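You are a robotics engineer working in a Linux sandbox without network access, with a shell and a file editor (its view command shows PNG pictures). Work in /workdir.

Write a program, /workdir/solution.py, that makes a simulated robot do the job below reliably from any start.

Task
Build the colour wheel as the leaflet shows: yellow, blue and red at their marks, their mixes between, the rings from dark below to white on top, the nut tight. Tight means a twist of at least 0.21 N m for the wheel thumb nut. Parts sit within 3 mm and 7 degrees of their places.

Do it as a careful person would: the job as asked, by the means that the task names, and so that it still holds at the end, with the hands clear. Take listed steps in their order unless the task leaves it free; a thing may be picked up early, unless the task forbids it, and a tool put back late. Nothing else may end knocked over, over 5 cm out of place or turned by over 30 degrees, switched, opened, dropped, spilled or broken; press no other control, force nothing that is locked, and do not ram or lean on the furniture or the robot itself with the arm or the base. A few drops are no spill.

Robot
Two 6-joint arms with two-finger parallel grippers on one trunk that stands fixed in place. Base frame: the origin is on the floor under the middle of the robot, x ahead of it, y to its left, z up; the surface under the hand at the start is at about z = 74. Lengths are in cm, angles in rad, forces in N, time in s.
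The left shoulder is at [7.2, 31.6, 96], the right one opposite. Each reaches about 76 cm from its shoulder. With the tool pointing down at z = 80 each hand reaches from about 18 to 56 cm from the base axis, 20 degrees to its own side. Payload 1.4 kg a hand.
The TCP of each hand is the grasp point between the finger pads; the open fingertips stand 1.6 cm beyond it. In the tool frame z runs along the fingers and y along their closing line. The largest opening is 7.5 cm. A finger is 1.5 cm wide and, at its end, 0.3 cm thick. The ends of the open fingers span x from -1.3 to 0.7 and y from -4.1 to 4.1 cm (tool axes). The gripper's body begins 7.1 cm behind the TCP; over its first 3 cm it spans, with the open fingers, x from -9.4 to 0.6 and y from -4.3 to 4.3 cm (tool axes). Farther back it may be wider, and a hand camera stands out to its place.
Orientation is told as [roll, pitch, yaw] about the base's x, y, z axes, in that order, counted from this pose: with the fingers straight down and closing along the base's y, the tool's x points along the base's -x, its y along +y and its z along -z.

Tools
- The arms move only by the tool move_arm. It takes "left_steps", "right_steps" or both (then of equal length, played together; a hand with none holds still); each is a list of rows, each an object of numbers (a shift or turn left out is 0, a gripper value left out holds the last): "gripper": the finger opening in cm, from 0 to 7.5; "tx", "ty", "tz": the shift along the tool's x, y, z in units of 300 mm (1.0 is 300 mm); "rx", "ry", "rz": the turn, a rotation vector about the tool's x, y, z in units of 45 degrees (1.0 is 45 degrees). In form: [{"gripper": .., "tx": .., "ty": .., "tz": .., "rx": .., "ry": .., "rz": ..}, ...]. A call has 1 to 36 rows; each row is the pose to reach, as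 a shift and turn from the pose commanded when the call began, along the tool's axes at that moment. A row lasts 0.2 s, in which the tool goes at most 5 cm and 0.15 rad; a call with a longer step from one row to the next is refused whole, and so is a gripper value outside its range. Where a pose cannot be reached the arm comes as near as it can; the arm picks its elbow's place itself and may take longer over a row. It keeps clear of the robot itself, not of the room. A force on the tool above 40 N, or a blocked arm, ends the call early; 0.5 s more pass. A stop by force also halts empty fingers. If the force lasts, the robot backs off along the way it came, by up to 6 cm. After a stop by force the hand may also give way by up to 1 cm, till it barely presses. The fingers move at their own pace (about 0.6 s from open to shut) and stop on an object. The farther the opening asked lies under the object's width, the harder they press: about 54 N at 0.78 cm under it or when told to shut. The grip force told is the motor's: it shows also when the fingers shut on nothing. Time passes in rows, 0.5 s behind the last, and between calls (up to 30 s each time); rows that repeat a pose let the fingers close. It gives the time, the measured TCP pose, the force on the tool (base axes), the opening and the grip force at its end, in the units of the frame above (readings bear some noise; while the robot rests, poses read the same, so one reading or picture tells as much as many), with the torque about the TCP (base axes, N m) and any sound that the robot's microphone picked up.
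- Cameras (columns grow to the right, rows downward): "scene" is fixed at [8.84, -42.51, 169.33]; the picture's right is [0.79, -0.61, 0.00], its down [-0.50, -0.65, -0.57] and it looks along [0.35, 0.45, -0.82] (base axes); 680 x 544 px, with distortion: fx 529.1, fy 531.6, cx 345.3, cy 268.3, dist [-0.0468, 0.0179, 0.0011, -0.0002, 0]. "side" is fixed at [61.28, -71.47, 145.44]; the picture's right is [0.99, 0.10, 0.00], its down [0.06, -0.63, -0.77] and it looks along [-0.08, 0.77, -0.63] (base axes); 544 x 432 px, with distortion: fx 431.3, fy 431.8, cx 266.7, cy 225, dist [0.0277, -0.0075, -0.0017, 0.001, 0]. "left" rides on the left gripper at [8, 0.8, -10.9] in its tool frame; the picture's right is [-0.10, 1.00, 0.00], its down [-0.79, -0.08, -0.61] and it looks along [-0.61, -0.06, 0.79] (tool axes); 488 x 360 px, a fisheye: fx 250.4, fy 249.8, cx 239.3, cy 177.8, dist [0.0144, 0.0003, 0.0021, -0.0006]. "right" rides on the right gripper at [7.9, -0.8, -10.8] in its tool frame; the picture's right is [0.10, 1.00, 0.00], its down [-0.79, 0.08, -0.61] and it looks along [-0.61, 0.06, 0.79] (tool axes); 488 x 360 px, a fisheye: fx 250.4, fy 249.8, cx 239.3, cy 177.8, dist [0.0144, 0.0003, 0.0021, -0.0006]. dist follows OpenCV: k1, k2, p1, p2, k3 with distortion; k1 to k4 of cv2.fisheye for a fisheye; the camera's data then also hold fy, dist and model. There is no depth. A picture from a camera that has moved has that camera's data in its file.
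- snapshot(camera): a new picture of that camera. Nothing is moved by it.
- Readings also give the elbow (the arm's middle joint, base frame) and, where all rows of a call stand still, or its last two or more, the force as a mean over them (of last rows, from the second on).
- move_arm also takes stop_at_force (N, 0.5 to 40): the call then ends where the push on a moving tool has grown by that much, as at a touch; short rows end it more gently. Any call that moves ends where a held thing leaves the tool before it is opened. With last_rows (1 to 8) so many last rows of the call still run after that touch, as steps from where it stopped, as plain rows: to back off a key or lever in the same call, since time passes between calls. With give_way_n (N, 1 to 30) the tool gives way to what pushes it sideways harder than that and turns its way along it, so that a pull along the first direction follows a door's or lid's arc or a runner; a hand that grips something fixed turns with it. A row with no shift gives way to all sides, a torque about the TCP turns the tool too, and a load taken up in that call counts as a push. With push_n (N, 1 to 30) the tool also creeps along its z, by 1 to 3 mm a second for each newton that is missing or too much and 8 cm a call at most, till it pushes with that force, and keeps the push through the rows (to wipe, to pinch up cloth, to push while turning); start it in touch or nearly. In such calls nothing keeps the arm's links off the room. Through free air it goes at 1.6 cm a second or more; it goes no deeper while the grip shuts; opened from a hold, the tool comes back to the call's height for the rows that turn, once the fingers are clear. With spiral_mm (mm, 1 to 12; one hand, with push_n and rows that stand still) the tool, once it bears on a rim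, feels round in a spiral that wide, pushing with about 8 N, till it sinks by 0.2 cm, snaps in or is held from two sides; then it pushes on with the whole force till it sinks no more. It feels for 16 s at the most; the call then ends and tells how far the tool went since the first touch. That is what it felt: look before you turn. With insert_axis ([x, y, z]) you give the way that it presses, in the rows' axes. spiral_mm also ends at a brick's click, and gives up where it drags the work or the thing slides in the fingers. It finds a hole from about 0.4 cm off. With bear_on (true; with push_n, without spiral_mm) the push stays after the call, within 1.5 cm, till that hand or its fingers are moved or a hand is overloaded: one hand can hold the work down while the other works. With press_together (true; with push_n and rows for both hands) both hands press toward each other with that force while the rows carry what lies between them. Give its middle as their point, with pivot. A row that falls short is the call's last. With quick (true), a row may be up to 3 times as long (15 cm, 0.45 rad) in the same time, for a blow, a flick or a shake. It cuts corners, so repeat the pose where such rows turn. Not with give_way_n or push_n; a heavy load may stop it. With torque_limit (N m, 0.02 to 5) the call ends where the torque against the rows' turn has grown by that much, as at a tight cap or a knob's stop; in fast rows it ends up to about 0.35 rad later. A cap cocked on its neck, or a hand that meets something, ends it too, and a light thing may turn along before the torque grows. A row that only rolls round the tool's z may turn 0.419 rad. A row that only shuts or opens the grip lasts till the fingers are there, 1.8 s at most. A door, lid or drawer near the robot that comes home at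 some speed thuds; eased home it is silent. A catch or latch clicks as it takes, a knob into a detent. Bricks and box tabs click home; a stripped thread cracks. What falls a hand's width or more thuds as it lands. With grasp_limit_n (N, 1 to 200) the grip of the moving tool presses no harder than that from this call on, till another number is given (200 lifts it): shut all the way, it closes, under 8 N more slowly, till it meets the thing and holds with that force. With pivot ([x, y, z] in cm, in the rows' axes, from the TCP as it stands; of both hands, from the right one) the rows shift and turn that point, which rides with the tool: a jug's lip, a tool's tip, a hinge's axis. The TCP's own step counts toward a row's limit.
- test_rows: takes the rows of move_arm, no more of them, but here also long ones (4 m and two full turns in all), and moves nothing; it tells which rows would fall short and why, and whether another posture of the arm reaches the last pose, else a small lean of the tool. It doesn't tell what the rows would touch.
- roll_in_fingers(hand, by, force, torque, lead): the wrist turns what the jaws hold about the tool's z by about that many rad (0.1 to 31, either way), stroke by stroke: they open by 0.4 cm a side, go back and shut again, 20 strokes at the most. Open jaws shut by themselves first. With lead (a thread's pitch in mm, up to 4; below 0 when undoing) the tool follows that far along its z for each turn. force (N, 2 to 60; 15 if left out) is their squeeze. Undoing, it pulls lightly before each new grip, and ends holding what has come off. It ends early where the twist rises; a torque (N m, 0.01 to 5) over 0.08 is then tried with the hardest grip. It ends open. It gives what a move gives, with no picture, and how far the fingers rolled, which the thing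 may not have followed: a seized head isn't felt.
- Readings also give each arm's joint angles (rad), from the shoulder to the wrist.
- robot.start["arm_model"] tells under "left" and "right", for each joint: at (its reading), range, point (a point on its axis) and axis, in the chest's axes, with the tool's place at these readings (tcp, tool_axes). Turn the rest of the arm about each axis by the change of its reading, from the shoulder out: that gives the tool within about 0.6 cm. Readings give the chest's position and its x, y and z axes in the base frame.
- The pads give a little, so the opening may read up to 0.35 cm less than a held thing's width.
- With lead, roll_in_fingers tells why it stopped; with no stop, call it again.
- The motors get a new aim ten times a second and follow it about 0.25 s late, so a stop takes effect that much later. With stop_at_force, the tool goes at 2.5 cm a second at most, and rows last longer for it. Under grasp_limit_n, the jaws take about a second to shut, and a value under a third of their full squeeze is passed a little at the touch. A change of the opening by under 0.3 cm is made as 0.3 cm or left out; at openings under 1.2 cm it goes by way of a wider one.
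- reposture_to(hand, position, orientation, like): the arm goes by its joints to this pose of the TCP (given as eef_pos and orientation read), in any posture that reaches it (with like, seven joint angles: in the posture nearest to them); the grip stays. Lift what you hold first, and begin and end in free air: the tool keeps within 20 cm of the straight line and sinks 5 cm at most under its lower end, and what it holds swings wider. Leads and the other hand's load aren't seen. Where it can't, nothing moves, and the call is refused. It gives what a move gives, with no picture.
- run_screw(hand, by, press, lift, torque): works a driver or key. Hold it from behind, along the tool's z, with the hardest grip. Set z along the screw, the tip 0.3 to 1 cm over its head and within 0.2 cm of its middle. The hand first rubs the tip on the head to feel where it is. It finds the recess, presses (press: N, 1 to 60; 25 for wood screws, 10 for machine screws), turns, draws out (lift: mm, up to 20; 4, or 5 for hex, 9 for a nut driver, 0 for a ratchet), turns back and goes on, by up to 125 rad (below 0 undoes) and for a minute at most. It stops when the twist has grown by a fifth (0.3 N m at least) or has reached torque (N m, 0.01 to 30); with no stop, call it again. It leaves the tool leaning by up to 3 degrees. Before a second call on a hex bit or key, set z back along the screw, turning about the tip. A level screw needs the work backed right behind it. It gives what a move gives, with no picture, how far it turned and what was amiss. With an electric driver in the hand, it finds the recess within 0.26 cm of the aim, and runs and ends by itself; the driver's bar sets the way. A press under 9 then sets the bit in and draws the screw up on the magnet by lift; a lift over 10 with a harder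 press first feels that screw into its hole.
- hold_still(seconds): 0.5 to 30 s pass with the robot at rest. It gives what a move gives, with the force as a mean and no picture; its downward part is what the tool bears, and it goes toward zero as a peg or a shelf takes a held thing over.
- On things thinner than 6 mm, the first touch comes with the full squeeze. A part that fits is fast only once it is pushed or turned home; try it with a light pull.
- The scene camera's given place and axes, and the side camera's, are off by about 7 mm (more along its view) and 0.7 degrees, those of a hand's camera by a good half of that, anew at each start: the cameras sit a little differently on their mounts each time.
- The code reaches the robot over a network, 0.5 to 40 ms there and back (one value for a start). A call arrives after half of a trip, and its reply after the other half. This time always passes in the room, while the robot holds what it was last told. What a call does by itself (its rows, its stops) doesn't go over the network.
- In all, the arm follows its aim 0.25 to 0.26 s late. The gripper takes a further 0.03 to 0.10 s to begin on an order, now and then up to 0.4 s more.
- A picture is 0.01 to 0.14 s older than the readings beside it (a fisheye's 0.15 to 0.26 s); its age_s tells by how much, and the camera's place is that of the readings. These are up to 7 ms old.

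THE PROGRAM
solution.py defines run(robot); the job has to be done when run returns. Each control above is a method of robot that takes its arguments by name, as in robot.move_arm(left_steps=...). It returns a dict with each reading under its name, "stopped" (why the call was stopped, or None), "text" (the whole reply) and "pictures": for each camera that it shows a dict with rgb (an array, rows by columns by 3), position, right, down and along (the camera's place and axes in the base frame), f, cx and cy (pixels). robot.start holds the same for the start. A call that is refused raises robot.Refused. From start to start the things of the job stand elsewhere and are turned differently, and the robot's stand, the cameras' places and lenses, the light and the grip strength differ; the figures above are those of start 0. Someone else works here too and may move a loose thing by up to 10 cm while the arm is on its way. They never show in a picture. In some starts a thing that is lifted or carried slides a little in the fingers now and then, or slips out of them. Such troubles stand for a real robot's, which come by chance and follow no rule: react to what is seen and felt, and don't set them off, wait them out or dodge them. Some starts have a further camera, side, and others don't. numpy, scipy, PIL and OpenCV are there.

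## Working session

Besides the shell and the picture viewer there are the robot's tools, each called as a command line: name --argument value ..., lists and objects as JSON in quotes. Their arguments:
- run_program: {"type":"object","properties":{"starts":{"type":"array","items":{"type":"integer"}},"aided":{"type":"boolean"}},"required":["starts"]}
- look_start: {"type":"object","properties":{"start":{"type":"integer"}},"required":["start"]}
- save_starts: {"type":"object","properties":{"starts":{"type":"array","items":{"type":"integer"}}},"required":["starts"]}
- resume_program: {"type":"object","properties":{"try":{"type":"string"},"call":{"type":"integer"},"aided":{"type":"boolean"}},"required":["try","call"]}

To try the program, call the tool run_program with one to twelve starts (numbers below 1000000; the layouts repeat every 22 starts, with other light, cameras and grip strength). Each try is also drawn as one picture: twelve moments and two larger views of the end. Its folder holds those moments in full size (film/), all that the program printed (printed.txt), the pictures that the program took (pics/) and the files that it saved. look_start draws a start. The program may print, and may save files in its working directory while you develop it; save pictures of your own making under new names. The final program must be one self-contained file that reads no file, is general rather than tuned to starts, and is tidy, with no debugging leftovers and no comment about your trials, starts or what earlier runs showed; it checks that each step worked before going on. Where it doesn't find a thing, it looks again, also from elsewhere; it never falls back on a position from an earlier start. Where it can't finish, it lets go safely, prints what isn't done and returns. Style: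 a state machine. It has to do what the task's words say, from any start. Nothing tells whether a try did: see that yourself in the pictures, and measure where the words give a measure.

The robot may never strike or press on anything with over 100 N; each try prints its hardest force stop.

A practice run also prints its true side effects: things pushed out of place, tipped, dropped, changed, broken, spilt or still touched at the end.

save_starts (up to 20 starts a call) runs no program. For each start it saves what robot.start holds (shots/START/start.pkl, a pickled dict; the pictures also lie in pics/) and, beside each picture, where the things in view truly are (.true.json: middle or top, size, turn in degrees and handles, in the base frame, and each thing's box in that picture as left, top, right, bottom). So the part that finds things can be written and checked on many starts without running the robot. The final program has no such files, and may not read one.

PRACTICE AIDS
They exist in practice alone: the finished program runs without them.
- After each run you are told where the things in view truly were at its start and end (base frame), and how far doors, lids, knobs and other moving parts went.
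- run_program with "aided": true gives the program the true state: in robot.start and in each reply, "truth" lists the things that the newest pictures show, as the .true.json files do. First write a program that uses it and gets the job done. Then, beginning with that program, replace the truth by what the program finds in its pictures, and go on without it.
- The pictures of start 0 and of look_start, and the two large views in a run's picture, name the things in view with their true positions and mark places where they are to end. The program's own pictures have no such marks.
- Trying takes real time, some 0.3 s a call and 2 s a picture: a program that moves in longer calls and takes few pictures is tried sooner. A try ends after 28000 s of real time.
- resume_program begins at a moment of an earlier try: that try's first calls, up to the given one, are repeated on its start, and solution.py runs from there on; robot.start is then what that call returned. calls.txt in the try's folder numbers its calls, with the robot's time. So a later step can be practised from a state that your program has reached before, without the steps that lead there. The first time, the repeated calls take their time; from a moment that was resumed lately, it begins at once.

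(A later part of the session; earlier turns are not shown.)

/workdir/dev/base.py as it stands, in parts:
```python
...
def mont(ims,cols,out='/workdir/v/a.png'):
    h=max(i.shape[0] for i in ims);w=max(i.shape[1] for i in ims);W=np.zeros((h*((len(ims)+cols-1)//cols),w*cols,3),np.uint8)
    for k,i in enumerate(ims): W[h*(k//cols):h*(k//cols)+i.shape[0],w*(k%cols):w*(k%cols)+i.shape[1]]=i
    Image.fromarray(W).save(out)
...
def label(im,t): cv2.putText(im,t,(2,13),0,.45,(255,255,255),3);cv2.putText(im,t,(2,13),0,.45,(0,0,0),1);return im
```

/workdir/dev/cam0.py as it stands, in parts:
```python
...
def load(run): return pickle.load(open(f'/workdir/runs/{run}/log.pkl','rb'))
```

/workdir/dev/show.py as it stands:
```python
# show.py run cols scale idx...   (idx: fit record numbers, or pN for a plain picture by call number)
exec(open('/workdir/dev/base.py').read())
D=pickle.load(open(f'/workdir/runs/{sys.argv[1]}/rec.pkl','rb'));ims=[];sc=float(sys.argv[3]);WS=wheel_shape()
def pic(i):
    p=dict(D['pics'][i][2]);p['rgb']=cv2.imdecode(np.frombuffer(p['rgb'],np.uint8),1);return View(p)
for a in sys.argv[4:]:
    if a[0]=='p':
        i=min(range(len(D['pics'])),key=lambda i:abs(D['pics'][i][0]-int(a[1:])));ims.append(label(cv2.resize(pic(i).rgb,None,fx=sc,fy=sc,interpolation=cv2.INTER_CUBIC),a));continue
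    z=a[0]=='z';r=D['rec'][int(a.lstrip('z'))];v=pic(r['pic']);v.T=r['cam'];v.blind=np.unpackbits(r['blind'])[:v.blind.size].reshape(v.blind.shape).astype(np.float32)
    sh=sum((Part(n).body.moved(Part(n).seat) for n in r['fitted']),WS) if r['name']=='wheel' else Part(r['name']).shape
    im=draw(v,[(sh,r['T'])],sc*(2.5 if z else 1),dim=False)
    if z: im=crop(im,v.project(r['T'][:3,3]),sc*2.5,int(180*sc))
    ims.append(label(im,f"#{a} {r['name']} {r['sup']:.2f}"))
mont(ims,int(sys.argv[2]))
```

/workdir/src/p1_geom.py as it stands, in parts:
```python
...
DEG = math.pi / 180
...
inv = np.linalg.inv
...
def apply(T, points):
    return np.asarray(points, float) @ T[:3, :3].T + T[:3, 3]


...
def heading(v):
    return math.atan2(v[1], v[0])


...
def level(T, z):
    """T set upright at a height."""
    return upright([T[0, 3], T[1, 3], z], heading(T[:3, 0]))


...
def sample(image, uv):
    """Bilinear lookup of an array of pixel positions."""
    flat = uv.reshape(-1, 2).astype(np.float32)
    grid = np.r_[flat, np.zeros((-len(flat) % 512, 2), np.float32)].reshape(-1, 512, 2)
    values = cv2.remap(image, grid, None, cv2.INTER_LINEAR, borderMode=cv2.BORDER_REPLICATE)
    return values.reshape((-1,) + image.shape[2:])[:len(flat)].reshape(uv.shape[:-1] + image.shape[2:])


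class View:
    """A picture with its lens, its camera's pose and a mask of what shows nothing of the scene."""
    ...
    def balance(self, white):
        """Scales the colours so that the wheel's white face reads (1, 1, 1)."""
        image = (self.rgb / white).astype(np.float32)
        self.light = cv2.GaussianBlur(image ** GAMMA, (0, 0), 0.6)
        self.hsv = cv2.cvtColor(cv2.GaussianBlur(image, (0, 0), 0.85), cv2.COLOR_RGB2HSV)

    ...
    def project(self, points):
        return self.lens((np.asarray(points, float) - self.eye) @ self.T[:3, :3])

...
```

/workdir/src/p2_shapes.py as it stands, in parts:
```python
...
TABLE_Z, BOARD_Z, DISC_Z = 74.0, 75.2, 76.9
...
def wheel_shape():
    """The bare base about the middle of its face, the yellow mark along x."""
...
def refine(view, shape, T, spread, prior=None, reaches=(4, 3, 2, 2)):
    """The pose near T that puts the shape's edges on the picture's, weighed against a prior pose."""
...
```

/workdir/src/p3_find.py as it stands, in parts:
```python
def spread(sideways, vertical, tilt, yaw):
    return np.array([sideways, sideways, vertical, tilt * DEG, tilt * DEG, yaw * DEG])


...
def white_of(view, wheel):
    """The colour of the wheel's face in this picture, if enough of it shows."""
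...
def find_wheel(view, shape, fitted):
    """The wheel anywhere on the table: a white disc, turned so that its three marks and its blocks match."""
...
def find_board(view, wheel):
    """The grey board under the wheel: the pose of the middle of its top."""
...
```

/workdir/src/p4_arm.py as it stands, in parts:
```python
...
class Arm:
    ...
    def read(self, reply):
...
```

View /workdir/runs/022_start24/film.png

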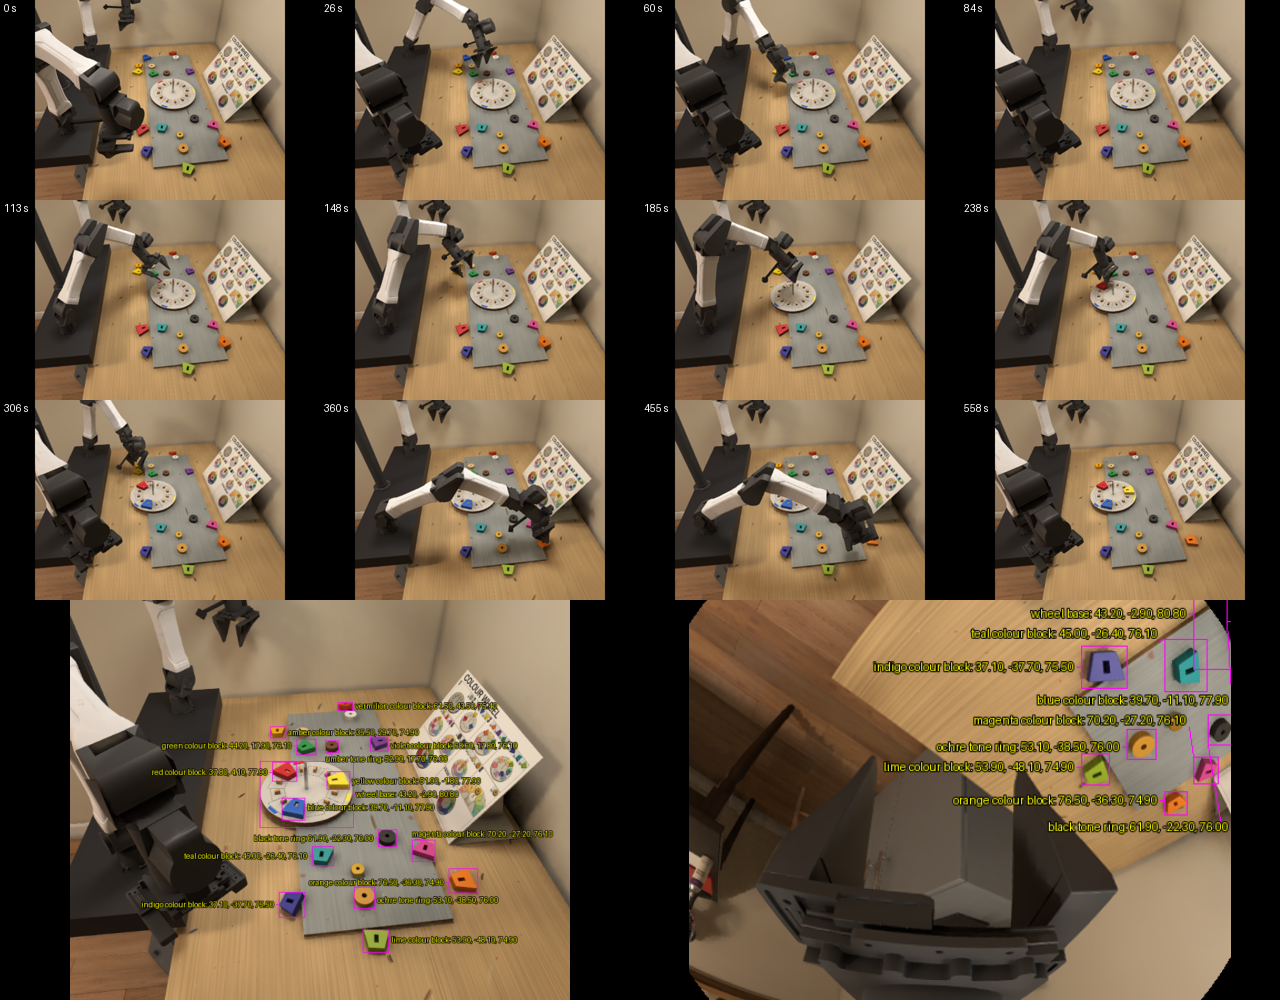

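```bash
cd /workdir; ls shots; cat dev/base.py; ls shots/2 shots/2/*; python - <<'P'
exec(open('/workdir/dev/base.py').read())
import glob,os
ims=[]
for s in sorted(int(x) for x in os.listdir('shots')):
    st=pickle.load(open(f'shots/{s}/start.pkl','rb'))
    print(s, st['left_eef_pos'], st['right_eef_pos'], st['left_elbow'], st['chest position'], list(st['pictures']))
    ims.append(label(cv2.resize(np.asarray(st['pictures']['scene']['rgb']),None,fx=.5,fy=.5,interpolation=cv2.INTER_AREA),str(s)))
mont(ims,5)
P
```

```text
0
1
10
11
12
13
14
15
16
17
18
19
2
3
4
5
6
7
8
9
import glob
for f in sorted(glob.glob('/workdir/src/p[0-9]*.py')): exec(compile(open(f).read(),f,'exec'))
import pickle,json,time,sys
from PIL import Image
np.set_printoptions(precision=2,suppress=True,linewidth=170)
def readT(r,h): return pose(Rotation.from_euler('xyz',r[h+'_orientation']).as_matrix()@TOOL_DOWN,r[h+'_eef_pos'])
def loadlog(run): return pickle.load(open(f'/workdir/runs/{run}/log.pkl','rb'))
def truth(n): return {t['name'].split()[0]:t for t in json.load(open(f'/workdir/shots/{n}/pics/000_scene.true.json'))['things']}
def draw(v,items,sc=2,box=None,dim=True):
    im=cv2.resize(v.rgb,None,fx=sc,fy=sc,interpolation=cv2.INTER_CUBIC)
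    if dim: im[cv2.resize(v.blind,None,fx=sc,fy=sc)>0]//=2
    for sh,T in items:
        e=sh.seen(apply(inv(T),v.eye))
        for u,k in zip(v.project(apply(T,e['point'])),e['kind']):
            cv2.circle(im,tuple(((u+.5)*sc-.5).round().astype(int).tolist()),1,[(0,255,0),(255,0,255),(0,255,255),(255,0,0),(0,0,255)][k],-1)
    return im
def mont(ims,cols,out='/workdir/v/a.png'):
    h=max(i.shape[0] for i in ims);w=max(i.shape[1] for i in ims);W=np.zeros((h*((len(ims)+cols-1)//cols),w*cols,3),np.uint8)
    for k,i in enumerate(ims): W[h*(k//cols):h*(k//cols)+i.shape[0],w*(k%cols):w*(k%cols)+i.shape[1]]=i
    Image.fromarray(W).save(out)
def crop(im,uv,sc,half=110):
    p=cv2.copyMakeBorder(im,600,600,600,600,cv2.BORDER_CONSTANT);x,y=(np.clip(uv*sc,-300,np.array(im.shape[1::-1])+300)+600).astype(int);return p[y-half:y+half,x-half:x+half].copy()
def label(im,t): cv2.putText(im,t,(2,13),0,.45,(255,255,255),3);cv2.putText(im,t,(2,13),0,.45,(0,0,0),1);return im
shots/2/start.pkl

shots/2:
pics
start.pkl

shots/2/pics:
000_left.json
000_left.png
000_left.true.json
000_right.json
000_right.png
000_right.true.json
000_scene.json
000_scene.png
000_scene.true.json
000_side.json
000_side.png
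000_side.true.json
0 [18.75, 53.02, 102.49] [30.52, -37.54, 96.83] [8.29, 33.01, 122.29] [-0.01, -0.01, 95.99] ['scene', 'right', 'left', 'side']
1 [26.08, 46.2, 100.35] [26.57, -46.26, 96.72] [9.7, 32.4, 122.3] [-0.01, 0.01, 96.0] ['scene', 'right', 'left', 'side']
2 [26.23, 46.28, 96.81] [26.73, -46.78, 97.4] [10.01, 32.6, 122.31] [-0.02, 0.01, 95.99] ['scene', 'right', 'left', 'side']
3 [23.64, 48.68, 96.66] [27.75, -43.28, 96.79] [9.19, 32.7, 122.3] [0.0, 0.01, 96.02] ['scene', 'right', 'left', 'side']
4 [24.11, 49.1, 96.86] [27.82, -43.57, 96.83] [9.61, 33.0, 122.3] [0.0, 0.01, 95.98] ['scene', 'right', 'left', 'side']
5 [34.53, 19.79, 97.12] [29.24, -42.04, 101.57] [14.48, 27.31, 121.5] [0.01, -0.01, 96.0] ['scene', 'right', 'left', 'side']
6 [23.96, 48.55, 102.26] [27.56, -43.86, 96.84] [8.8, 32.29, 122.39] [-0.0, -0.01, 96.01] ['scene', 'right', 'left', 'side']
7 [25.3, 46.88, 96.88] [26.87, -45.19, 96.87] [9.59, 32.61, 122.3] [0.01, 0.01, 95.98] ['scene', 'right', 'left', 'side']
8 [32.46, 22.9, 97.0] [28.54, -42.08, 99.92] [12.1, 28.59, 122.1] [0.01, 0.01, 96.0] ['scene', 'right', 'left', 'side']
9 [21.32, 51.41, 101.73] [29.56, -39.74, 96.91] [8.88, 33.09, 122.3] [0.0, 0.01, 96.0] ['scene', 'right', 'left', 'side']
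10 [25.03, 48.03, 100.73] [27.42, -44.67, 101.6] [9.7, 32.79, 122.29] [0.01, 0.0, 95.99] ['scene', 'right', 'left', 'side']
11 [32.48, 22.55, 97.08] [28.66, -42.29, 96.71] [12.0, 28.6, 122.1] [0.0, -0.01, 95.99] ['scene', 'right', 'left', 'side']
12 [21.11, 51.35, 96.75] [29.39, -40.17, 99.94] [8.71, 32.99, 122.3] [0.0, 0.01, 96.0] ['scene', 'right', 'left', 'side']
13 [19.85, 52.4, 96.73] [30.16, -38.67, 96.86] [8.39, 32.9, 122.29] [0.01, -0.01, 95.99] ['scene', 'right', 'left', 'side']
14 [27.44, 44.05, 96.73] [29.01, -16.43, 100.37] [10.4, 32.39, 122.18] [0.01, -0.01, 95.99] ['scene', 'right', 'left', 'side']
15 [26.21, 45.78, 96.85] [25.82, -46.61, 101.09] [10.01, 32.48, 122.29] [-0.0, -0.02, 96.02] ['scene', 'right', 'left', 'side']
16 [26.31, 46.31, 96.72] [34.72, -19.46, 97.11] [10.0, 32.59, 122.29] [0.0, 0.0, 95.98] ['scene', 'right', 'left', 'side']
17 [35.45, 29.58, 97.05] [29.24, -40.61, 96.84] [14.29, 29.78, 121.6] [0.0, 0.0, 95.99] ['scene', 'right', 'left', 'side']
18 [23.36, 49.18, 100.7] [28.58, -42.75, 96.91] [9.09, 32.7, 122.29] [-0.01, 0.01, 95.99] ['scene', 'right', 'left', 'side']
19 [26.88, 45.21, 96.93] [25.83, -47.59, 97.34] [10.19, 32.5, 122.19] [0.01, 0.01, 96.0] ['scene', 'right', 'left', 'side']
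```

View /workdir/v/a.png

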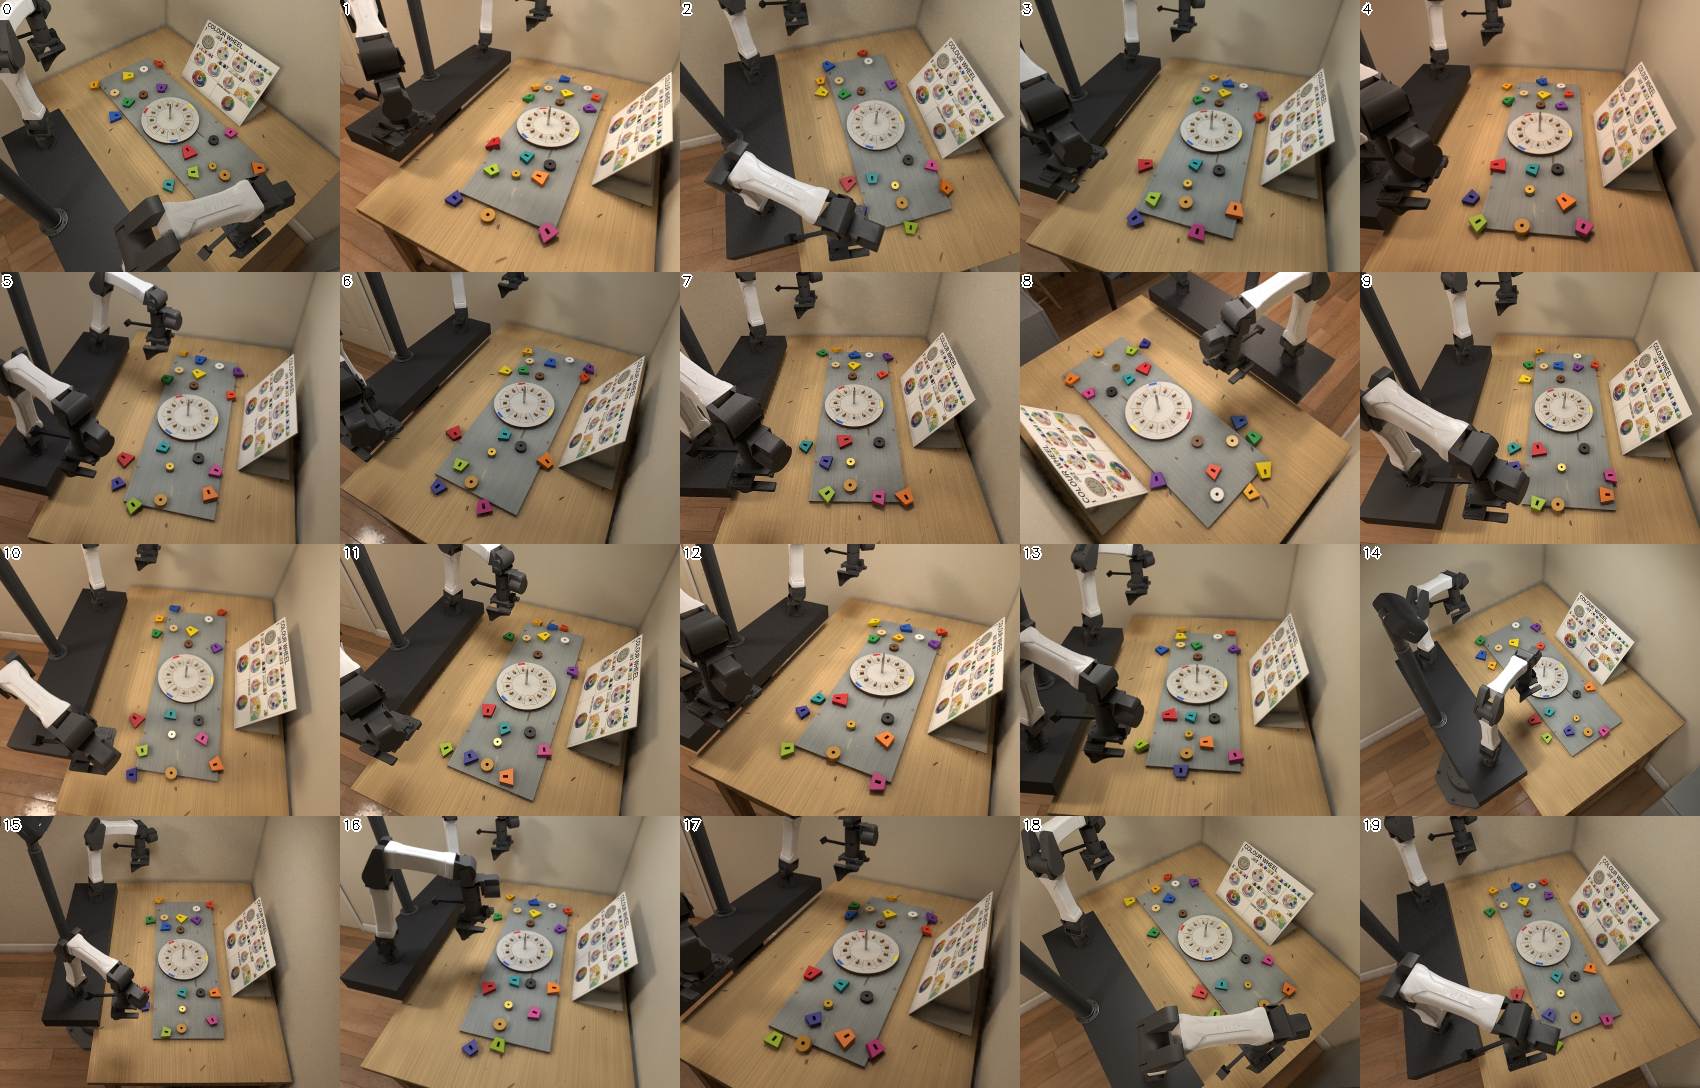

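```bash
cd /workdir; python - <<'P'
exec(open('/workdir/dev/base.py').read())
ims=[];shape=wheel_shape()
for s in (0,2,8,14,13,7,16,19):
    st=pickle.load(open(f'shots/{s}/start.pkl','rb'))
    v=View(st['pictures']['scene'])
    fit=find_wheel(v,shape,[]); white=white_of(v,fit.T); v.balance(white)
    fit=refine(v,shape,fit.T,spread(1,1,.8,5),level(fit.T,DISC_Z)); v.T=level(fit.T,DISC_Z)@inv(fit.T)@v.T
    W=level(fit.T,DISC_Z); B=find_board(v,W)
    print(s,'wheel',W[:2,3],round(heading(W[:3,0])/DEG,1),'board',B[:2,3],round(heading(B[:3,0])/DEG,1))
    x,y=np.meshgrid(np.arange(45,-45,-.25),np.arange(75,-75,-.25),indexing='ij')
    P=apply(level(B,0),np.stack([x,y,np.full_like(x,74)],-1))
    im=sample(v.rgb,v.project(P)).copy()
    for k in range(-70,75,10):
        c=int((75-k)*4); im[::4,c]=(255,0,0) if k in(60,0) else (0,0,0)
    for k in range(-40,45,10):
        c=int((45-k)*4); im[c,::4]=(255,0,0) if k in (30,0) else (0,0,0)
    ims.append(label(im,str(s)))
mont(ims,3)
P
python - <<'P'
import json
print(json.load(open('/workdir/shots/2/pics/000_scene.true.json'))['things'][:3])
print([t['name'] for t in json.load(open('/workdir/shots/2/pics/000_scene.true.json'))['things']])
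P
```

```text
0 wheel [52.85 16.51] 0.1 board [54.24 16.45] 0.0
2 wheel [55.42 -2.5 ] 0.2 board [56.88 -2.62] 0.2
8 wheel [54.31  5.67] 0.2 board [55.89  5.83] 0.1
14 wheel [ 50.01 -10.38] -3.4 board [53.77 -3.02] 0.1
13 wheel [52.47 17.43] 0.4 board [53.96 17.03] 0.4
7 wheel [54.2   2.67] -0.5 board [55.66  2.38] -0.5
16 wheel [55.34 -3.13] -0.5 board [56.84 -3.37] -0.5
19 wheel [54.15 -4.4 ] 0.3 board [55.65 -4.54] 0.2
[{'name': 'wheel base', 'centre': [54.4, -2.4, 80.8], 'size': [26.0, 26.0, 11.2], 'yaw': -90.0, 'tilt': 0, 'foot_top_z': [75.2, 86.4], 'box': [333, 200, 450, 303]}, {'name': 'yellow colour block', 'centre': [34.9, 22.5, 74.9], 'size': [6.0, 5.3, 1.8], 'yaw': 46.0, 'tilt': 0, 'foot_top_z': [74.0, 75.8], 'box': [269, 171, 298, 196]}, {'name': 'lime colour block', 'centre': [53.7, -47.7, 75.5], 'size': [5.3, 3.9, 1.8], 'yaw': -22.0, 'tilt': 15, 'foot_top_z': [73.9, 77.1], 'box': [446, 442, 476, 468]}]
['wheel base', 'yellow colour block', 'lime colour block', 'green colour block', 'teal colour block', 'blue colour block', 'indigo colour block', 'violet colour block', 'magenta colour block', 'red colour block', 'vermilion colour block', 'orange colour block', 'amber colour block', 'black tone ring', 'umber tone ring', 'ochre tone ring']
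```

View /workdir/v/a.png

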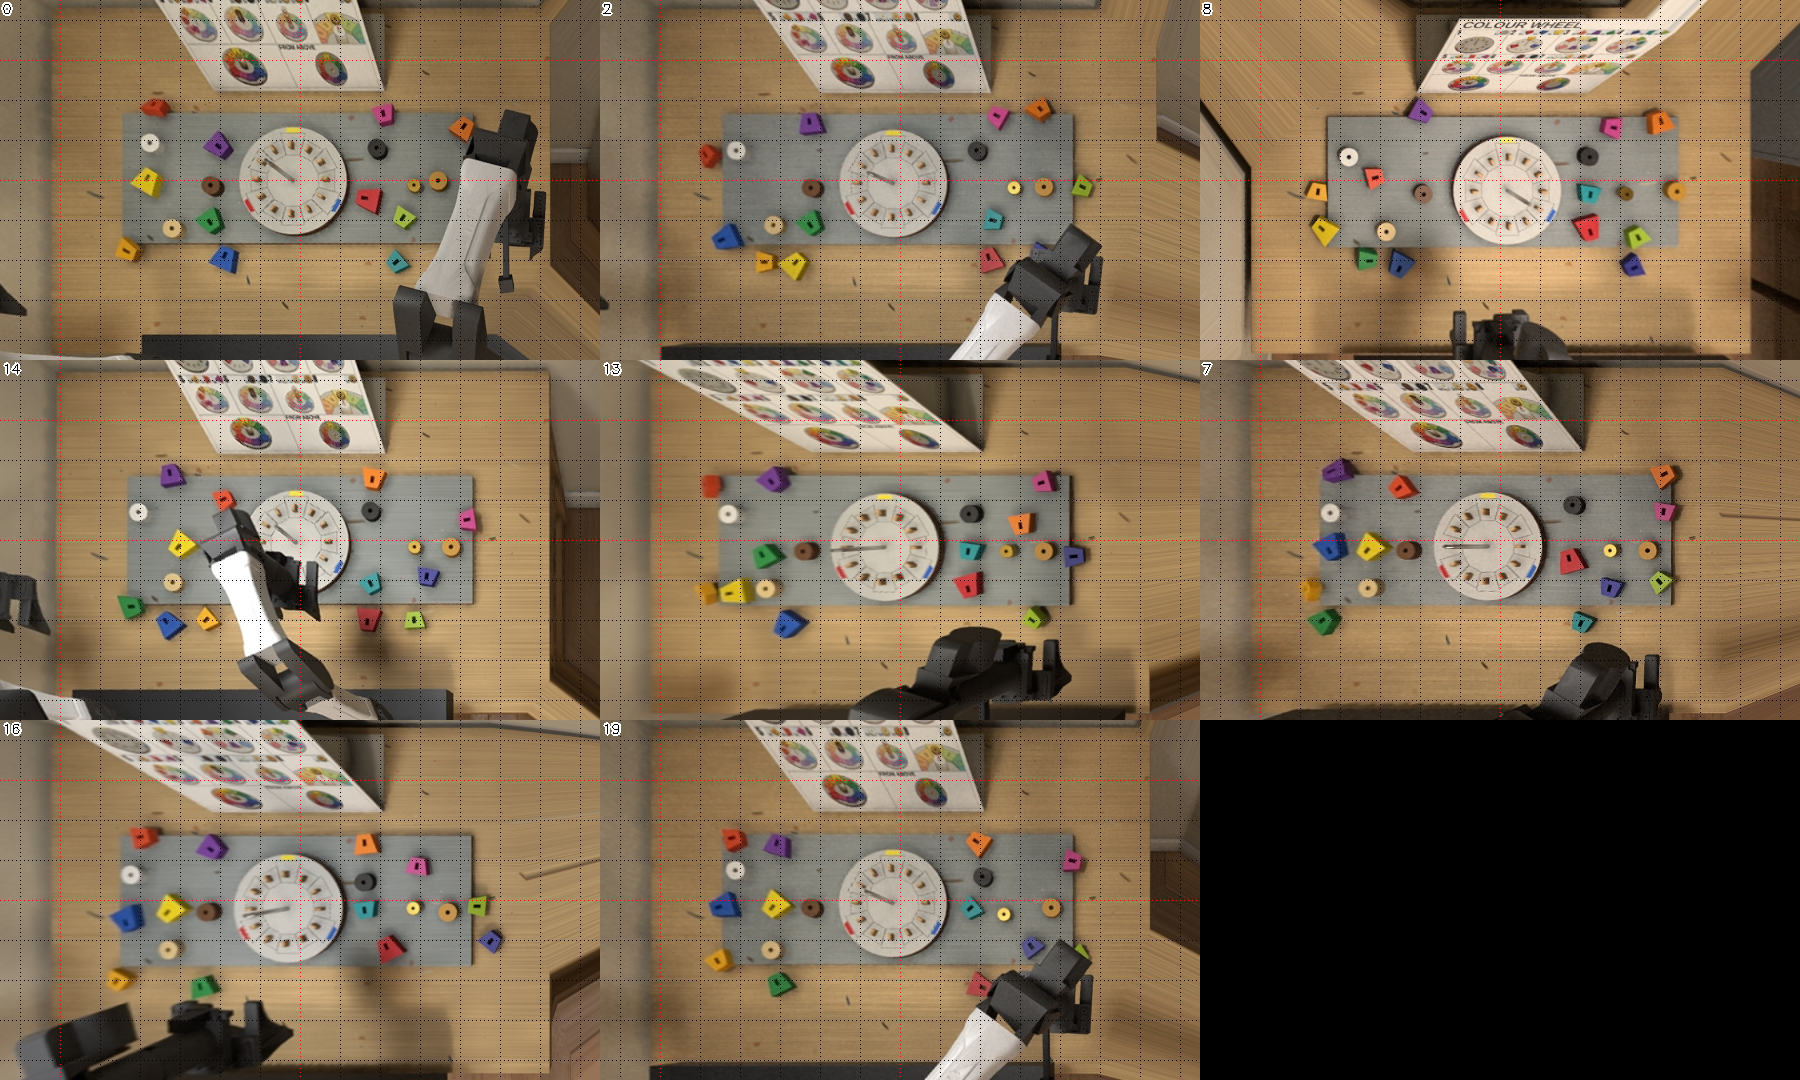

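```bash
cd /workdir; grep -v 'leant on something, up to [0-9] N.\]\|REPLY move_arm None\|REPLY reposture_to None' runs/022_start36/log.txt > /tmp/l36; n=$(grep -n 'S inspect yellow' /tmp/l36 | head -1 | cut -d: -f1); grep -n 'stopped' /tmp/l36 | cut -c1-120 | head -20; n=$(grep -n 'S inspect orange' /tmp/l36 | head -1 | cut -d: -f1);  sed -n "$n,+75p" /tmp/l36 | cut -c1-190
```

```text
40:  REPLY move_arm stopped in row 19 (left hand): the arm was blocked; the commanded pose is now the measured one ['the
71:  REPLY move_arm stopped in row 26 (left hand): the arm was blocked (hand on something outside); the commanded pose i
309:  REPLY move_arm stopped in row 27 (left hand): the arm was blocked; the commanded pose is now the measured one ['th
318:  REPLY move_arm stopped in row 7 (left hand): the arm was blocked; the commanded pose is now the measured one ['the
374:  REPLY move_arm stopped in row 10 (left hand): the arm was blocked; the commanded pose is now the measured one ['th
383:  REPLY move_arm stopped in row 6 (left hand): the arm was blocked; the commanded pose is now the measured one ['the
406:  REPLY move_arm stopped in row 7 (left hand): the arm was blocked (forearm on something outside); the commanded pos
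415:  REPLY move_arm stopped in row 9 (left hand): the arm was blocked; the commanded pose is now the measured one ['the
420:  REPLY move_arm stopped in row 6 (left hand): the arm was blocked; the commanded pose is now the measured one ['the
429:  REPLY move_arm stopped in row 11 (left hand): the arm was blocked; the commanded pose is now the measured one ['th
434:  REPLY move_arm stopped in row 8 (left hand): the arm was blocked; the commanded pose is now the measured one ['the
447:  REPLY move_arm stopped in row 16 (left hand): the arm was blocked; the commanded pose is now the measured one ['th
452:  REPLY move_arm stopped in row 8 (left hand): the arm was blocked; the commanded pose is now the measured one ['the
457:  REPLY move_arm stopped in row 6 (left hand): the arm was blocked; the commanded pose is now the measured one ['the
466:  REPLY move_arm stopped in row 13 (left hand): the arm was blocked (hand on something outside); the commanded pose 
471:  REPLY move_arm stopped in row 6 (left hand): the arm was blocked; the commanded pose is now the measured one ['the
476:  REPLY move_arm stopped in row 6 (left hand): the arm was blocked (forearm on something outside); the commanded pos
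481:  REPLY move_arm stopped in row 6 (left hand): the arm was blocked; the commanded pose is now the measured one ['the
486:  REPLY move_arm stopped in row 6 (left hand): the arm was blocked (hand on something outside); the commanded pose i
491:  REPLY move_arm stopped in row 9 (left hand): the force on the tool passed its limit at 40 N (the readings are from
S inspect orange c241 t609 a1 
  REPLY move_arm stopped in row 27 (left hand): the arm was blocked; the commanded pose is now the measured one ['the left forearm leant on something, up to 19 N', 'hardest press of base, tr
  c242 l n29 at [29.69 47.5  98.89] miss [  6.69  -3.5   -1.11  -1.95  -2.08 -16.63] op7.51 tw0.03
S recover orange c242 t615 a2 
  c243 l n1 at [29.76 47.43 98.82] miss [ 0.07 -0.07 -0.07 -0.08  0.09 -0.17] op7.51 tw0.01
  c244 grip (9.01,) op7.51 0.2
  c245 l n7 at [ 30.19  47.47 102.54] miss [ 0.4   0.   -0.33 -0.11  0.31 -0.46] op7.51 tw-0.02
S choose orange c245 t620 a2 
S inspect orange c245 t620 a3 
  RESYNC left
  REPLY move_arm stopped in row 7 (left hand): the arm was blocked; the commanded pose is now the measured one ['the left forearm leant on something, up to 24 N', 'hardest press of base, tru
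  c247 l n6 at [ 27.48  47.1  101.7 ] miss [  4.48  -3.9    1.7   -1.51  -2.3  -12.31] op7.51 tw0.00
S recover orange c247 t623 a4 
  c248 l n1 at [ 27.51  47.07 101.7 ] miss [ 0.03 -0.03  0.   -0.09 -0.1  -0.02] op7.51 tw-0.04
  c249 grip (9.01,) op7.51 0.0
  c250 l n7 at [ 27.49  46.8  105.47] miss [-0.02 -0.27 -0.23 -0.75  1.41 -0.54] op7.51 tw-0.02
S choose orange c250 t628 a4 
S inspect orange c250 t628 a5 
  REFUSED reposture_to it found no way there; nothing moved
  c251 l n6 at [ 26.1   47.19 103.3 ] miss [ 3.1  -3.81  3.3  -0.16 -5.58 -8.48] op7.36 tw-0.76
  c252 r n23 at [ 64.57 -24.8   88.1 ] miss [-0.31  0.15 -0.09  0.63  0.69  1.18] op7.51 tw0.01
   #83 black 0.03/1 [ 0.05  0.27  0.01  0.53 -0.29  0.27] tilt0
   #84 orange 0.13/9 [ -0.09   0.09  -0.2   -0.    -0.2  118.28] tilt0
   #85 orange 0.99/79 [ 4.39  1.54 -0.27 -0.17 -0.23  4.76] tilt0
   #86 orange 0.58/48 [ 2.07  0.98  1.56  1.06  3.96 13.81] 
S decide orange c253 t637 a5 
S pick orange c253 t637 a5 right cost7.1 lean40 finalFalse op7.0 directFalse at[ 72.63 -22.79  76.1 ] tilt0
  c254 r n7 at [ 71.91 -22.58  81.1 ] miss [-0.2   0.16 -0.1   0.69  0.25 -0.39] op6.99 tw0.03
   #87 orange 0.89/73 [-0.12  0.09 -0.14  0.21 -0.8   0.09] 
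  c256 r n11 at [ 71.76 -22.4   77.28] miss [-0.24  0.26  0.02  0.67  0.56 -0.25] op6.99 tw0.01
  c257 r n12 at [ 71.85 -22.84  77.04] miss [-0.39  0.07 -0.19  0.46  0.79 -0.62] op6.99 tw0.04
  c258 grip (0, 15) op4.77 10.3
  c259 r n6 at [ 71.02 -23.08  77.67] miss [-0.85 -0.28 -2.23 -0.53  2.45 -0.15] op4.77 tw0.00
   #88 orange 0.86/48 [-0.23  0.05 -0.07  0.1  -0.29  0.44] 
S carry orange c260 t656 a5 
S set_down orange c260 t656 a5 
  c262 r n34 at [33.26 11.62 79.05] miss [-0.19  0.15  0.26  0.38  0.68 -0.67] op4.77 tw0.01
   #89 orange 0.89/52 [ 0.02  0.01 -0.01  0.07 -0.49  0.58] 
  c264 r n10 at [34.16 12.96 77.45] miss [ 0.69  1.48  1.95  3.06 -1.39 -1.16] F [-0.  -0.  -1.5] op4.74 tw0.01
  c265 r n1 at [34.19 13.04 77.58] miss [ 0.03  0.08  0.13  0.27 -0.06 -0.06] op4.74 tw-0.04
  c266 grip (6.24,) op6.22 0.0
  c267 r n7 at [34.38 12.91 80.5 ] miss [ 0.08 -0.08 -0.59 -0.98  0.41 -0.15] op6.22 tw0.01
S choose orange c267 t675 a5 
S inspect orange c267 t675 a6 
  c269 r n35 at [ 22.67 -50.72 100.01] miss [-0.33  0.28  0.01  0.42  0.65 -0.07] op7.51 tw0.00
  RESYNC left
  c271 l n17 at [33.66 14.17 87.22] miss [ 0.11  0.11  0.02  0.03 -0.35  0.37] op7.51 tw-0.07
   #90 orange 0.26/18 [   1.16   -0.39    0.16    0.25   -0.28 -119.68] tilt0
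   #91 orange 0.31/24 [ 0.51 -1.25  0.17 -0.04  0.46 86.28] tilt0
   #92 orange 0.46/37 [ 0.27 -1.11  0.4  16.03  1.76 83.5 ] 
S choose orange c272 t690 a6 
S survey orange c272 t690 a7 
  c273 l n18 at [25.57 46.91 99.64] miss [  2.57  -4.09  -0.36  -3.27   2.93 -10.28] op7.51 tw-0.02
   found {'violet': [69.0, 24.0], 'indigo': [44.0, -37.0], 'teal': [43.0, -23.0], 'lime': [34.0, -33.0], 'vermilion': [63.0, 12.0], 'magenta': [58.0, -47.0], 'black': [60.0, -23.0], 'ochre':
  RESYNC left
  c276 l n18 at [38.2   9.37 97.98] miss [-0.14 -0.2   0.01 -1.    0.33 -0.11] op7.51 tw-0.03
   found {'violet': [70.0, 27.0], 'indigo': [49.0, -37.0], 'teal': [46.0, -24.0], 'lime': [39.0, -35.0], 'vermilion': [65.0, 14.0], 'magenta': [63.0, -45.0], 'umber': [53.0, 15.0], 'ochre': 
  c278 l n8 at [50.19 13.96 96.17] miss [ 0.04  0.22 -0.17  0.04  0.28  0.59] op7.51 tw-0.03
   found {'violet': [70.0, 27.0], 'teal': [46.0, -24.0], 'vermilion': [65.0, 14.0], 'magenta': [63.0, -45.0], 'black': [64.0, -22.0], 'umber': [53.0, 15.0], 'ochre': [57.0, -42.0], 'white': 
  c280 l n12 at [51.88 39.49 96.4 ] miss [-0.09  0.5   0.06  0.46  0.    0.93] op7.51 tw-0.02
   found {'violet': [70.0, 28.0], 'vermilion': [65.0, 14.0], 'white': [60.0, 35.0]}
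  c282 l n9 at [35.66 38.13 98.07] miss [-0.01  0.06  0.1  -0.03 -0.23  0.19] op7.51 tw0.00
   found {'violet': [70.0, 28.0], 'green': [37.0, 35.0], 'vermilion': [65.0, 14.0], 'umber': [53.0, 15.0], 'white': [62.0, 35.0], 'nut': [44.0, 25.0]}
  c284 l n11 at [39.22 48.91 98.41] miss [ -0.58  -9.07   2.07 -11.07   4.25  -6.42] op7.33 tw0.47
   found {'violet': [70.0, 29.0], 'vermilion': [64.0, 16.0], 'white': [60.0, 36.0]}
  RESYNC left
  REPLY move_arm stopped in row 10 (left hand): the arm was blocked; the commanded pose is now the measured one ['the left forearm leant on something, up to 11 N', 'hardest press of base, tr
  c287 l n9 at [32.1  47.33 99.41] miss [  9.1   -3.67  -0.59  -1.94  -7.77 -13.96] op7.51 tw-0.01
S recover orange c287 t746 a8 
  c288 l n1 at [32.18 47.23 99.42] miss [ 0.08 -0.09  0.   -0.05 -0.04 -0.19] op7.51 tw-0.02
  c289 grip (9.01,) op7.51 0.0
  c290 l n7 at [ 32.72  47.27 102.83] miss [ 0.53  0.03 -0.51 -0.17  0.17 -0.11] op7.47 tw-0.03
S choose orange c290 t752 a8 
S survey orange c290 t752 a9 
  RESYNC left
  REPLY move_arm stopped in row 6 (left hand): the arm was blocked; the commanded pose is now the measured one ['the left forearm leant on something, up to 14 N', 'hardest press of base, tru
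```

```bash
cd /workdir; n=$(grep -n 'S inspect indigo' runs/022_start35/log.txt | head -1 | cut -d: -f1); sed -n "$n,+40p" runs/022_start35/log.txt | cut -c1-190
```

```text
S inspect indigo c216 t562 a1 
  c217 l n27 at [ 23.08  51.01 100.  ] miss [ 0.08  0.01  0.    0.26  0.03 -0.26] op7.51 tw0.04
  c218 r n17 at [ 49.85 -28.28  87.75] miss [-0.04  0.   -0.06  0.21  0.14 -0.44] op7.51 tw-0.01
   #84 ochre 0.86/42 [ 0.08  0.12 -0.06 -0.16  0.19 -8.28] tilt0
   #85 indigo 0.82/63 [-0.2   0.08  0.03 -0.08 -1.55  0.25] tilt18
S decide indigo c219 t574 a1 
S pick indigo c219 t574 a1 right cost2.6 lean25 finalTrue op4.8 directTrue at[ 50.98 -28.17  75.5 ] tilt18
  c220 r n10 at [ 50.65 -28.75  80.32] miss [ 0.01 -0.14 -0.24 -1.    0.05 -0.31] op4.81 tw0.01
   #86 indigo 0.71/44 [-0.01  0.14  0.05  1.02  0.06  0.31] 
  c222 r n11 at [ 50.61 -28.72  76.59] miss [-0.03 -0.23 -0.21 -0.55  0.33 -0.63] op4.81 tw0.04
  c223 grip (0, 200) op1.74 50.8
  c224 r n1 at [ 50.6  -28.59  76.59] miss [-0.  0. -0.  0.  0. -0.] op1.74 tw-0.02
  c225 grip (np.float64(4.8),) op4.84 0.0
  c226 r n7 at [ 50.49 -28.54  80.36] miss [-0.15  0.04 -0.24  0.04  0.35  0.  ] op4.84 tw0.02
S choose indigo c226 t590 a1 
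S inspect indigo c226 t590 a2 
  c227 r n10 at [ 49.46 -28.3   87.46] miss [-0.24 -0.09 -0.3   0.06  0.48 -0.16] op7.51 tw0.03
   #87 ochre 0.87/43 [ 0.08  0.04 -0.03  0.05  0.23 -6.73] tilt0
   #88 indigo 0.21/15 [  1.48  -0.29   0.24  -3.61 -27.76  97.07] tilt13
   #89 indigo 0.23/16 [ 1.74 -0.44  0.13  0.11 -1.67  2.33] tilt19
   #90 indigo 0.25/17 [ 1.35 -0.48  0.63 -4.91  7.88  3.54] 
S choose indigo c228 t593 a2 
S survey indigo c228 t593 a3 
  c229 r n17 at [ 22.96 -51.02 100.21] miss [-0.04 -0.02  0.21 -0.44 -0.04  0.27] op7.51 tw-0.01
   found {'indigo': [52.0, -29.0], 'teal': [52.0, -3.0], 'lime': [36.0, -18.0], 'amber': [42.0, 62.0], 'vermilion': [68.0, 61.0], 'magenta': [69.0, -21.0], 'black': [61.0, -3.0], 'umber': [5
S choose indigo c230 t599 a3 
S inspect indigo c230 t599 a4 
  c231 r n15 at [ 45.38 -28.75  91.55] miss [-0.13  0.05 -0.05  0.28  0.24 -0.3 ] op7.51 tw0.00
   #91 ochre 0.88/45 [ 0.05  0.03  0.02  0.01  0.18 -2.74] tilt0
   #92 indigo 0.22/15 [ 0.54  0.22  0.03 -1.25 -0.06 -1.2 ] tilt13
   #93 indigo 0.28/18 [   1.41    0.08    0.03    0.54   35.86 -138.96] tilt15
   #94 indigo 0.28/16 [   0.66   -0.05    0.78   -8.92   39.17 -139.75] 
S choose indigo c232 t609 a4 
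S survey indigo c232 t609 a5 
  c233 r n15 at [ 22.85 -51.01 100.07] miss [-0.15 -0.01  0.07 -0.18  0.17  0.11] op7.51 tw-0.01
  c235 l n19 at [35.09 12.57 97.68] miss [-0.1  -0.23 -0.29 -0.42  0.83 -0.46] op7.51 tw0.01
   found {'teal': [52.0, -3.0], 'lime': [36.0, -18.0], 'magenta': [68.0, -20.0], 'black': [61.0, -3.0], 'umber': [52.0, 37.0]}
  c237 l n8 at [49.43 14.89 96.25] miss [-0.1   0.05 -0.09  0.09  0.07 -0.19] op7.51 tw-0.03
   found {'indigo': [52.0, -31.0], 'teal': [52.0, -3.0], 'magenta': [68.0, -20.0], 'black': [61.0, -3.0], 'ochre': [52.0, -21.0], 'nut': [52.0, -12.0]}
S choose indigo c238 t627 a5 
S inspect indigo c238 t627 a6 
```

```bash
cd /workdir; python dev/show.py 022_start35 4 1 z85 z86 86 p223 z88 z92 88 p224
```

```text
(no output)
```

View /workdir/v/a.png

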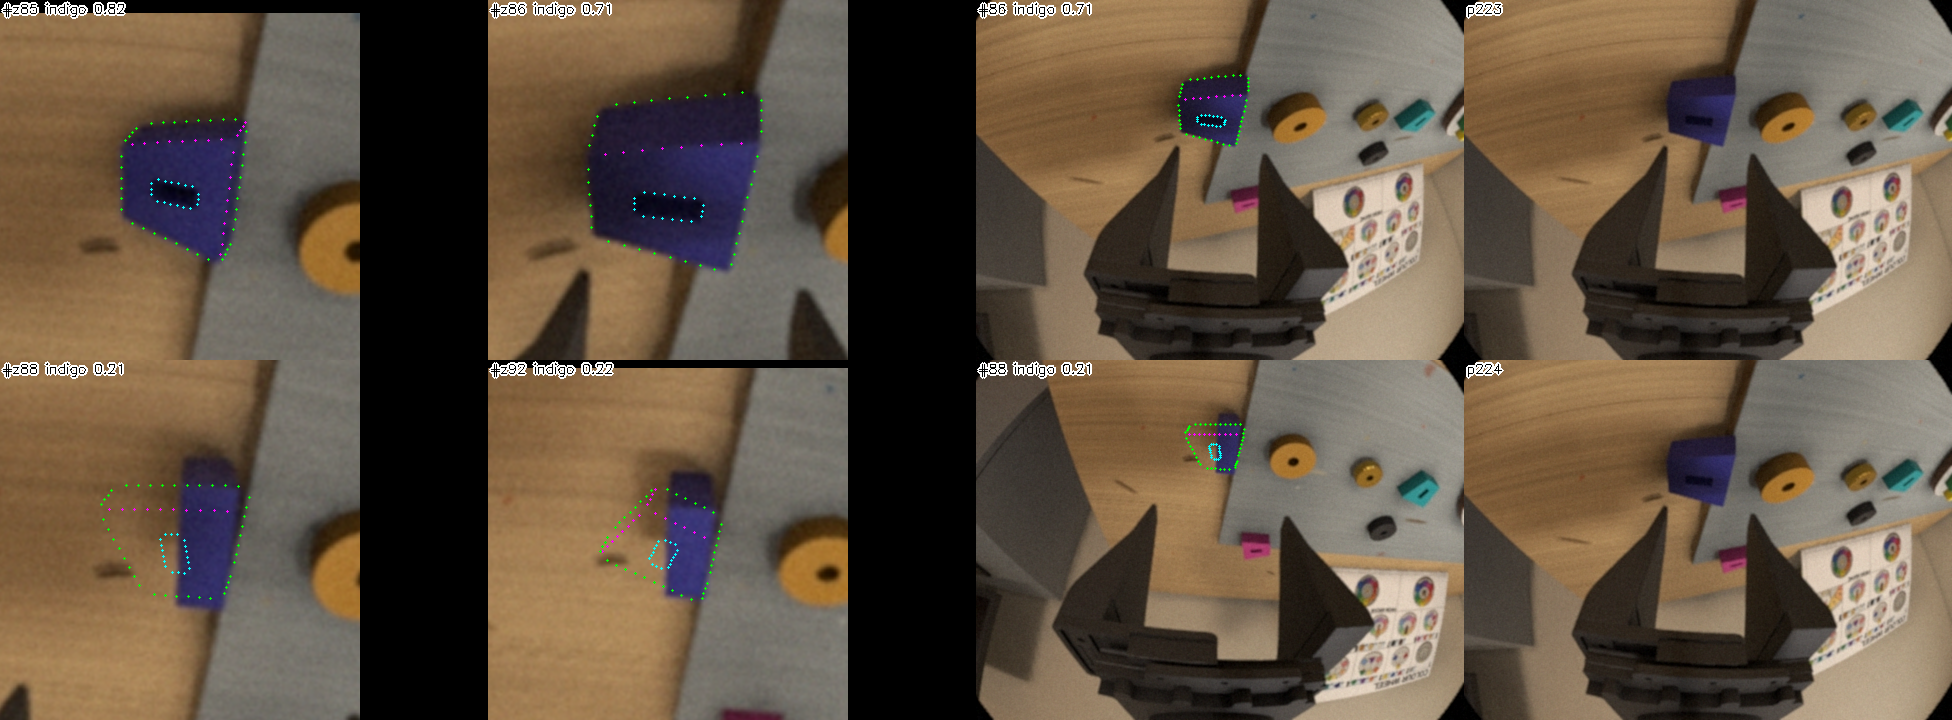

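```bash
cd /workdir; for s in 3 43 34 27 24 28 35 36; do echo "== $s"; grep -m3 found runs/022_start$s/log.txt | python -c "
import sys
H=['yellow','lime','green','teal','blue','indigo','violet','magenta','red','vermilion','orange','amber','black','umber','ochre','sand','white','nut']
l=sys.stdin.readline();d=eval(l.split('found')[1]);print('missing',[h for h in H if h not in d])"; grep -c 'S survey' runs/022_start$s/log.txt; grep 'REPLY' runs/022_start$s/log.txt | grep -v 'leant\|hardest' | cut -c1-170; done; grep '^S ' runs/022_start27/log.txt | grep -v 'S choose\|S decide\|S carry' | awk '{printf "%s:%s ", $2, $3} END {print ""}' | cut -c1-2500
```

```text
== 3
missing []
1
== 43
missing []
2
== 34
missing []
2
== 27
missing ['amber']
2
== 24
missing []
1
== 28
missing ['indigo', 'red']
2
== 35
missing []
9
== 36
missing ['yellow', 'teal', 'violet', 'red', 'vermilion', 'amber']
7
begin:None locate_wheel:red survey:red calibrate:red calibrate:red draw_wheel:red inspect:red pick:red fit_block:red check:red inspect:blue pick:blue inspect:blue pick:blue set_down:blue inspect:blue pick:blue fit_block:blue check:blue inspect:yellow pick:yellow set_down:yellow inspect:yellow pick:yellow fit_block:yellow check:yellow inspect:orange pick:orange set_down:orange inspect:orange pick:orange fit_block:orange check:orange inspect:violet pick:violet set_down:violet inspect:violet pick:violet fit_block:violet check:violet inspect:green pick:green fit_block:green check:green inspect:indigo pick:indigo fit_block:indigo check:indigo inspect:teal pick:teal set_down:teal inspect:teal pick:teal fit_block:teal regrasp:teal set_down:teal inspect:teal pick:teal fit_block:teal regrasp:teal set_down:teal inspect:teal pick:teal fit_block:teal check:teal inspect:lime pick:lime fit_block:lime check:lime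 survey:amber inspect:amber pick:amber set_down:amber inspect:amber pick:amber fit_block:amber check:amber inspect:vermilion pick:vermilion set_down:vermilion inspect:vermilion pick:vermilion fit_block:vermilion regrasp:vermilion set_down:vermilion inspect:vermilion pick:vermilion fit_block:vermilion check:vermilion inspect:magenta pick:magenta set_down:magenta inspect:magenta pick:magenta fit_block:magenta check:magenta inspect:black pick:black fit_ring:black check:black inspect:umber pick:umber fit_ring:umber check:umber inspect:ochre pick:ochre fit_ring:ochre check:ochre inspect:sand pick:sand fit_ring:sand check:sand inspect:white pick:white fit_ring:white check:white inspect:white inspect:nut pick:nut fit_nut:nut check:nut take_nut:nut run_nut:nut recover:nut review:None return_wheel:None withdraw:None 
```

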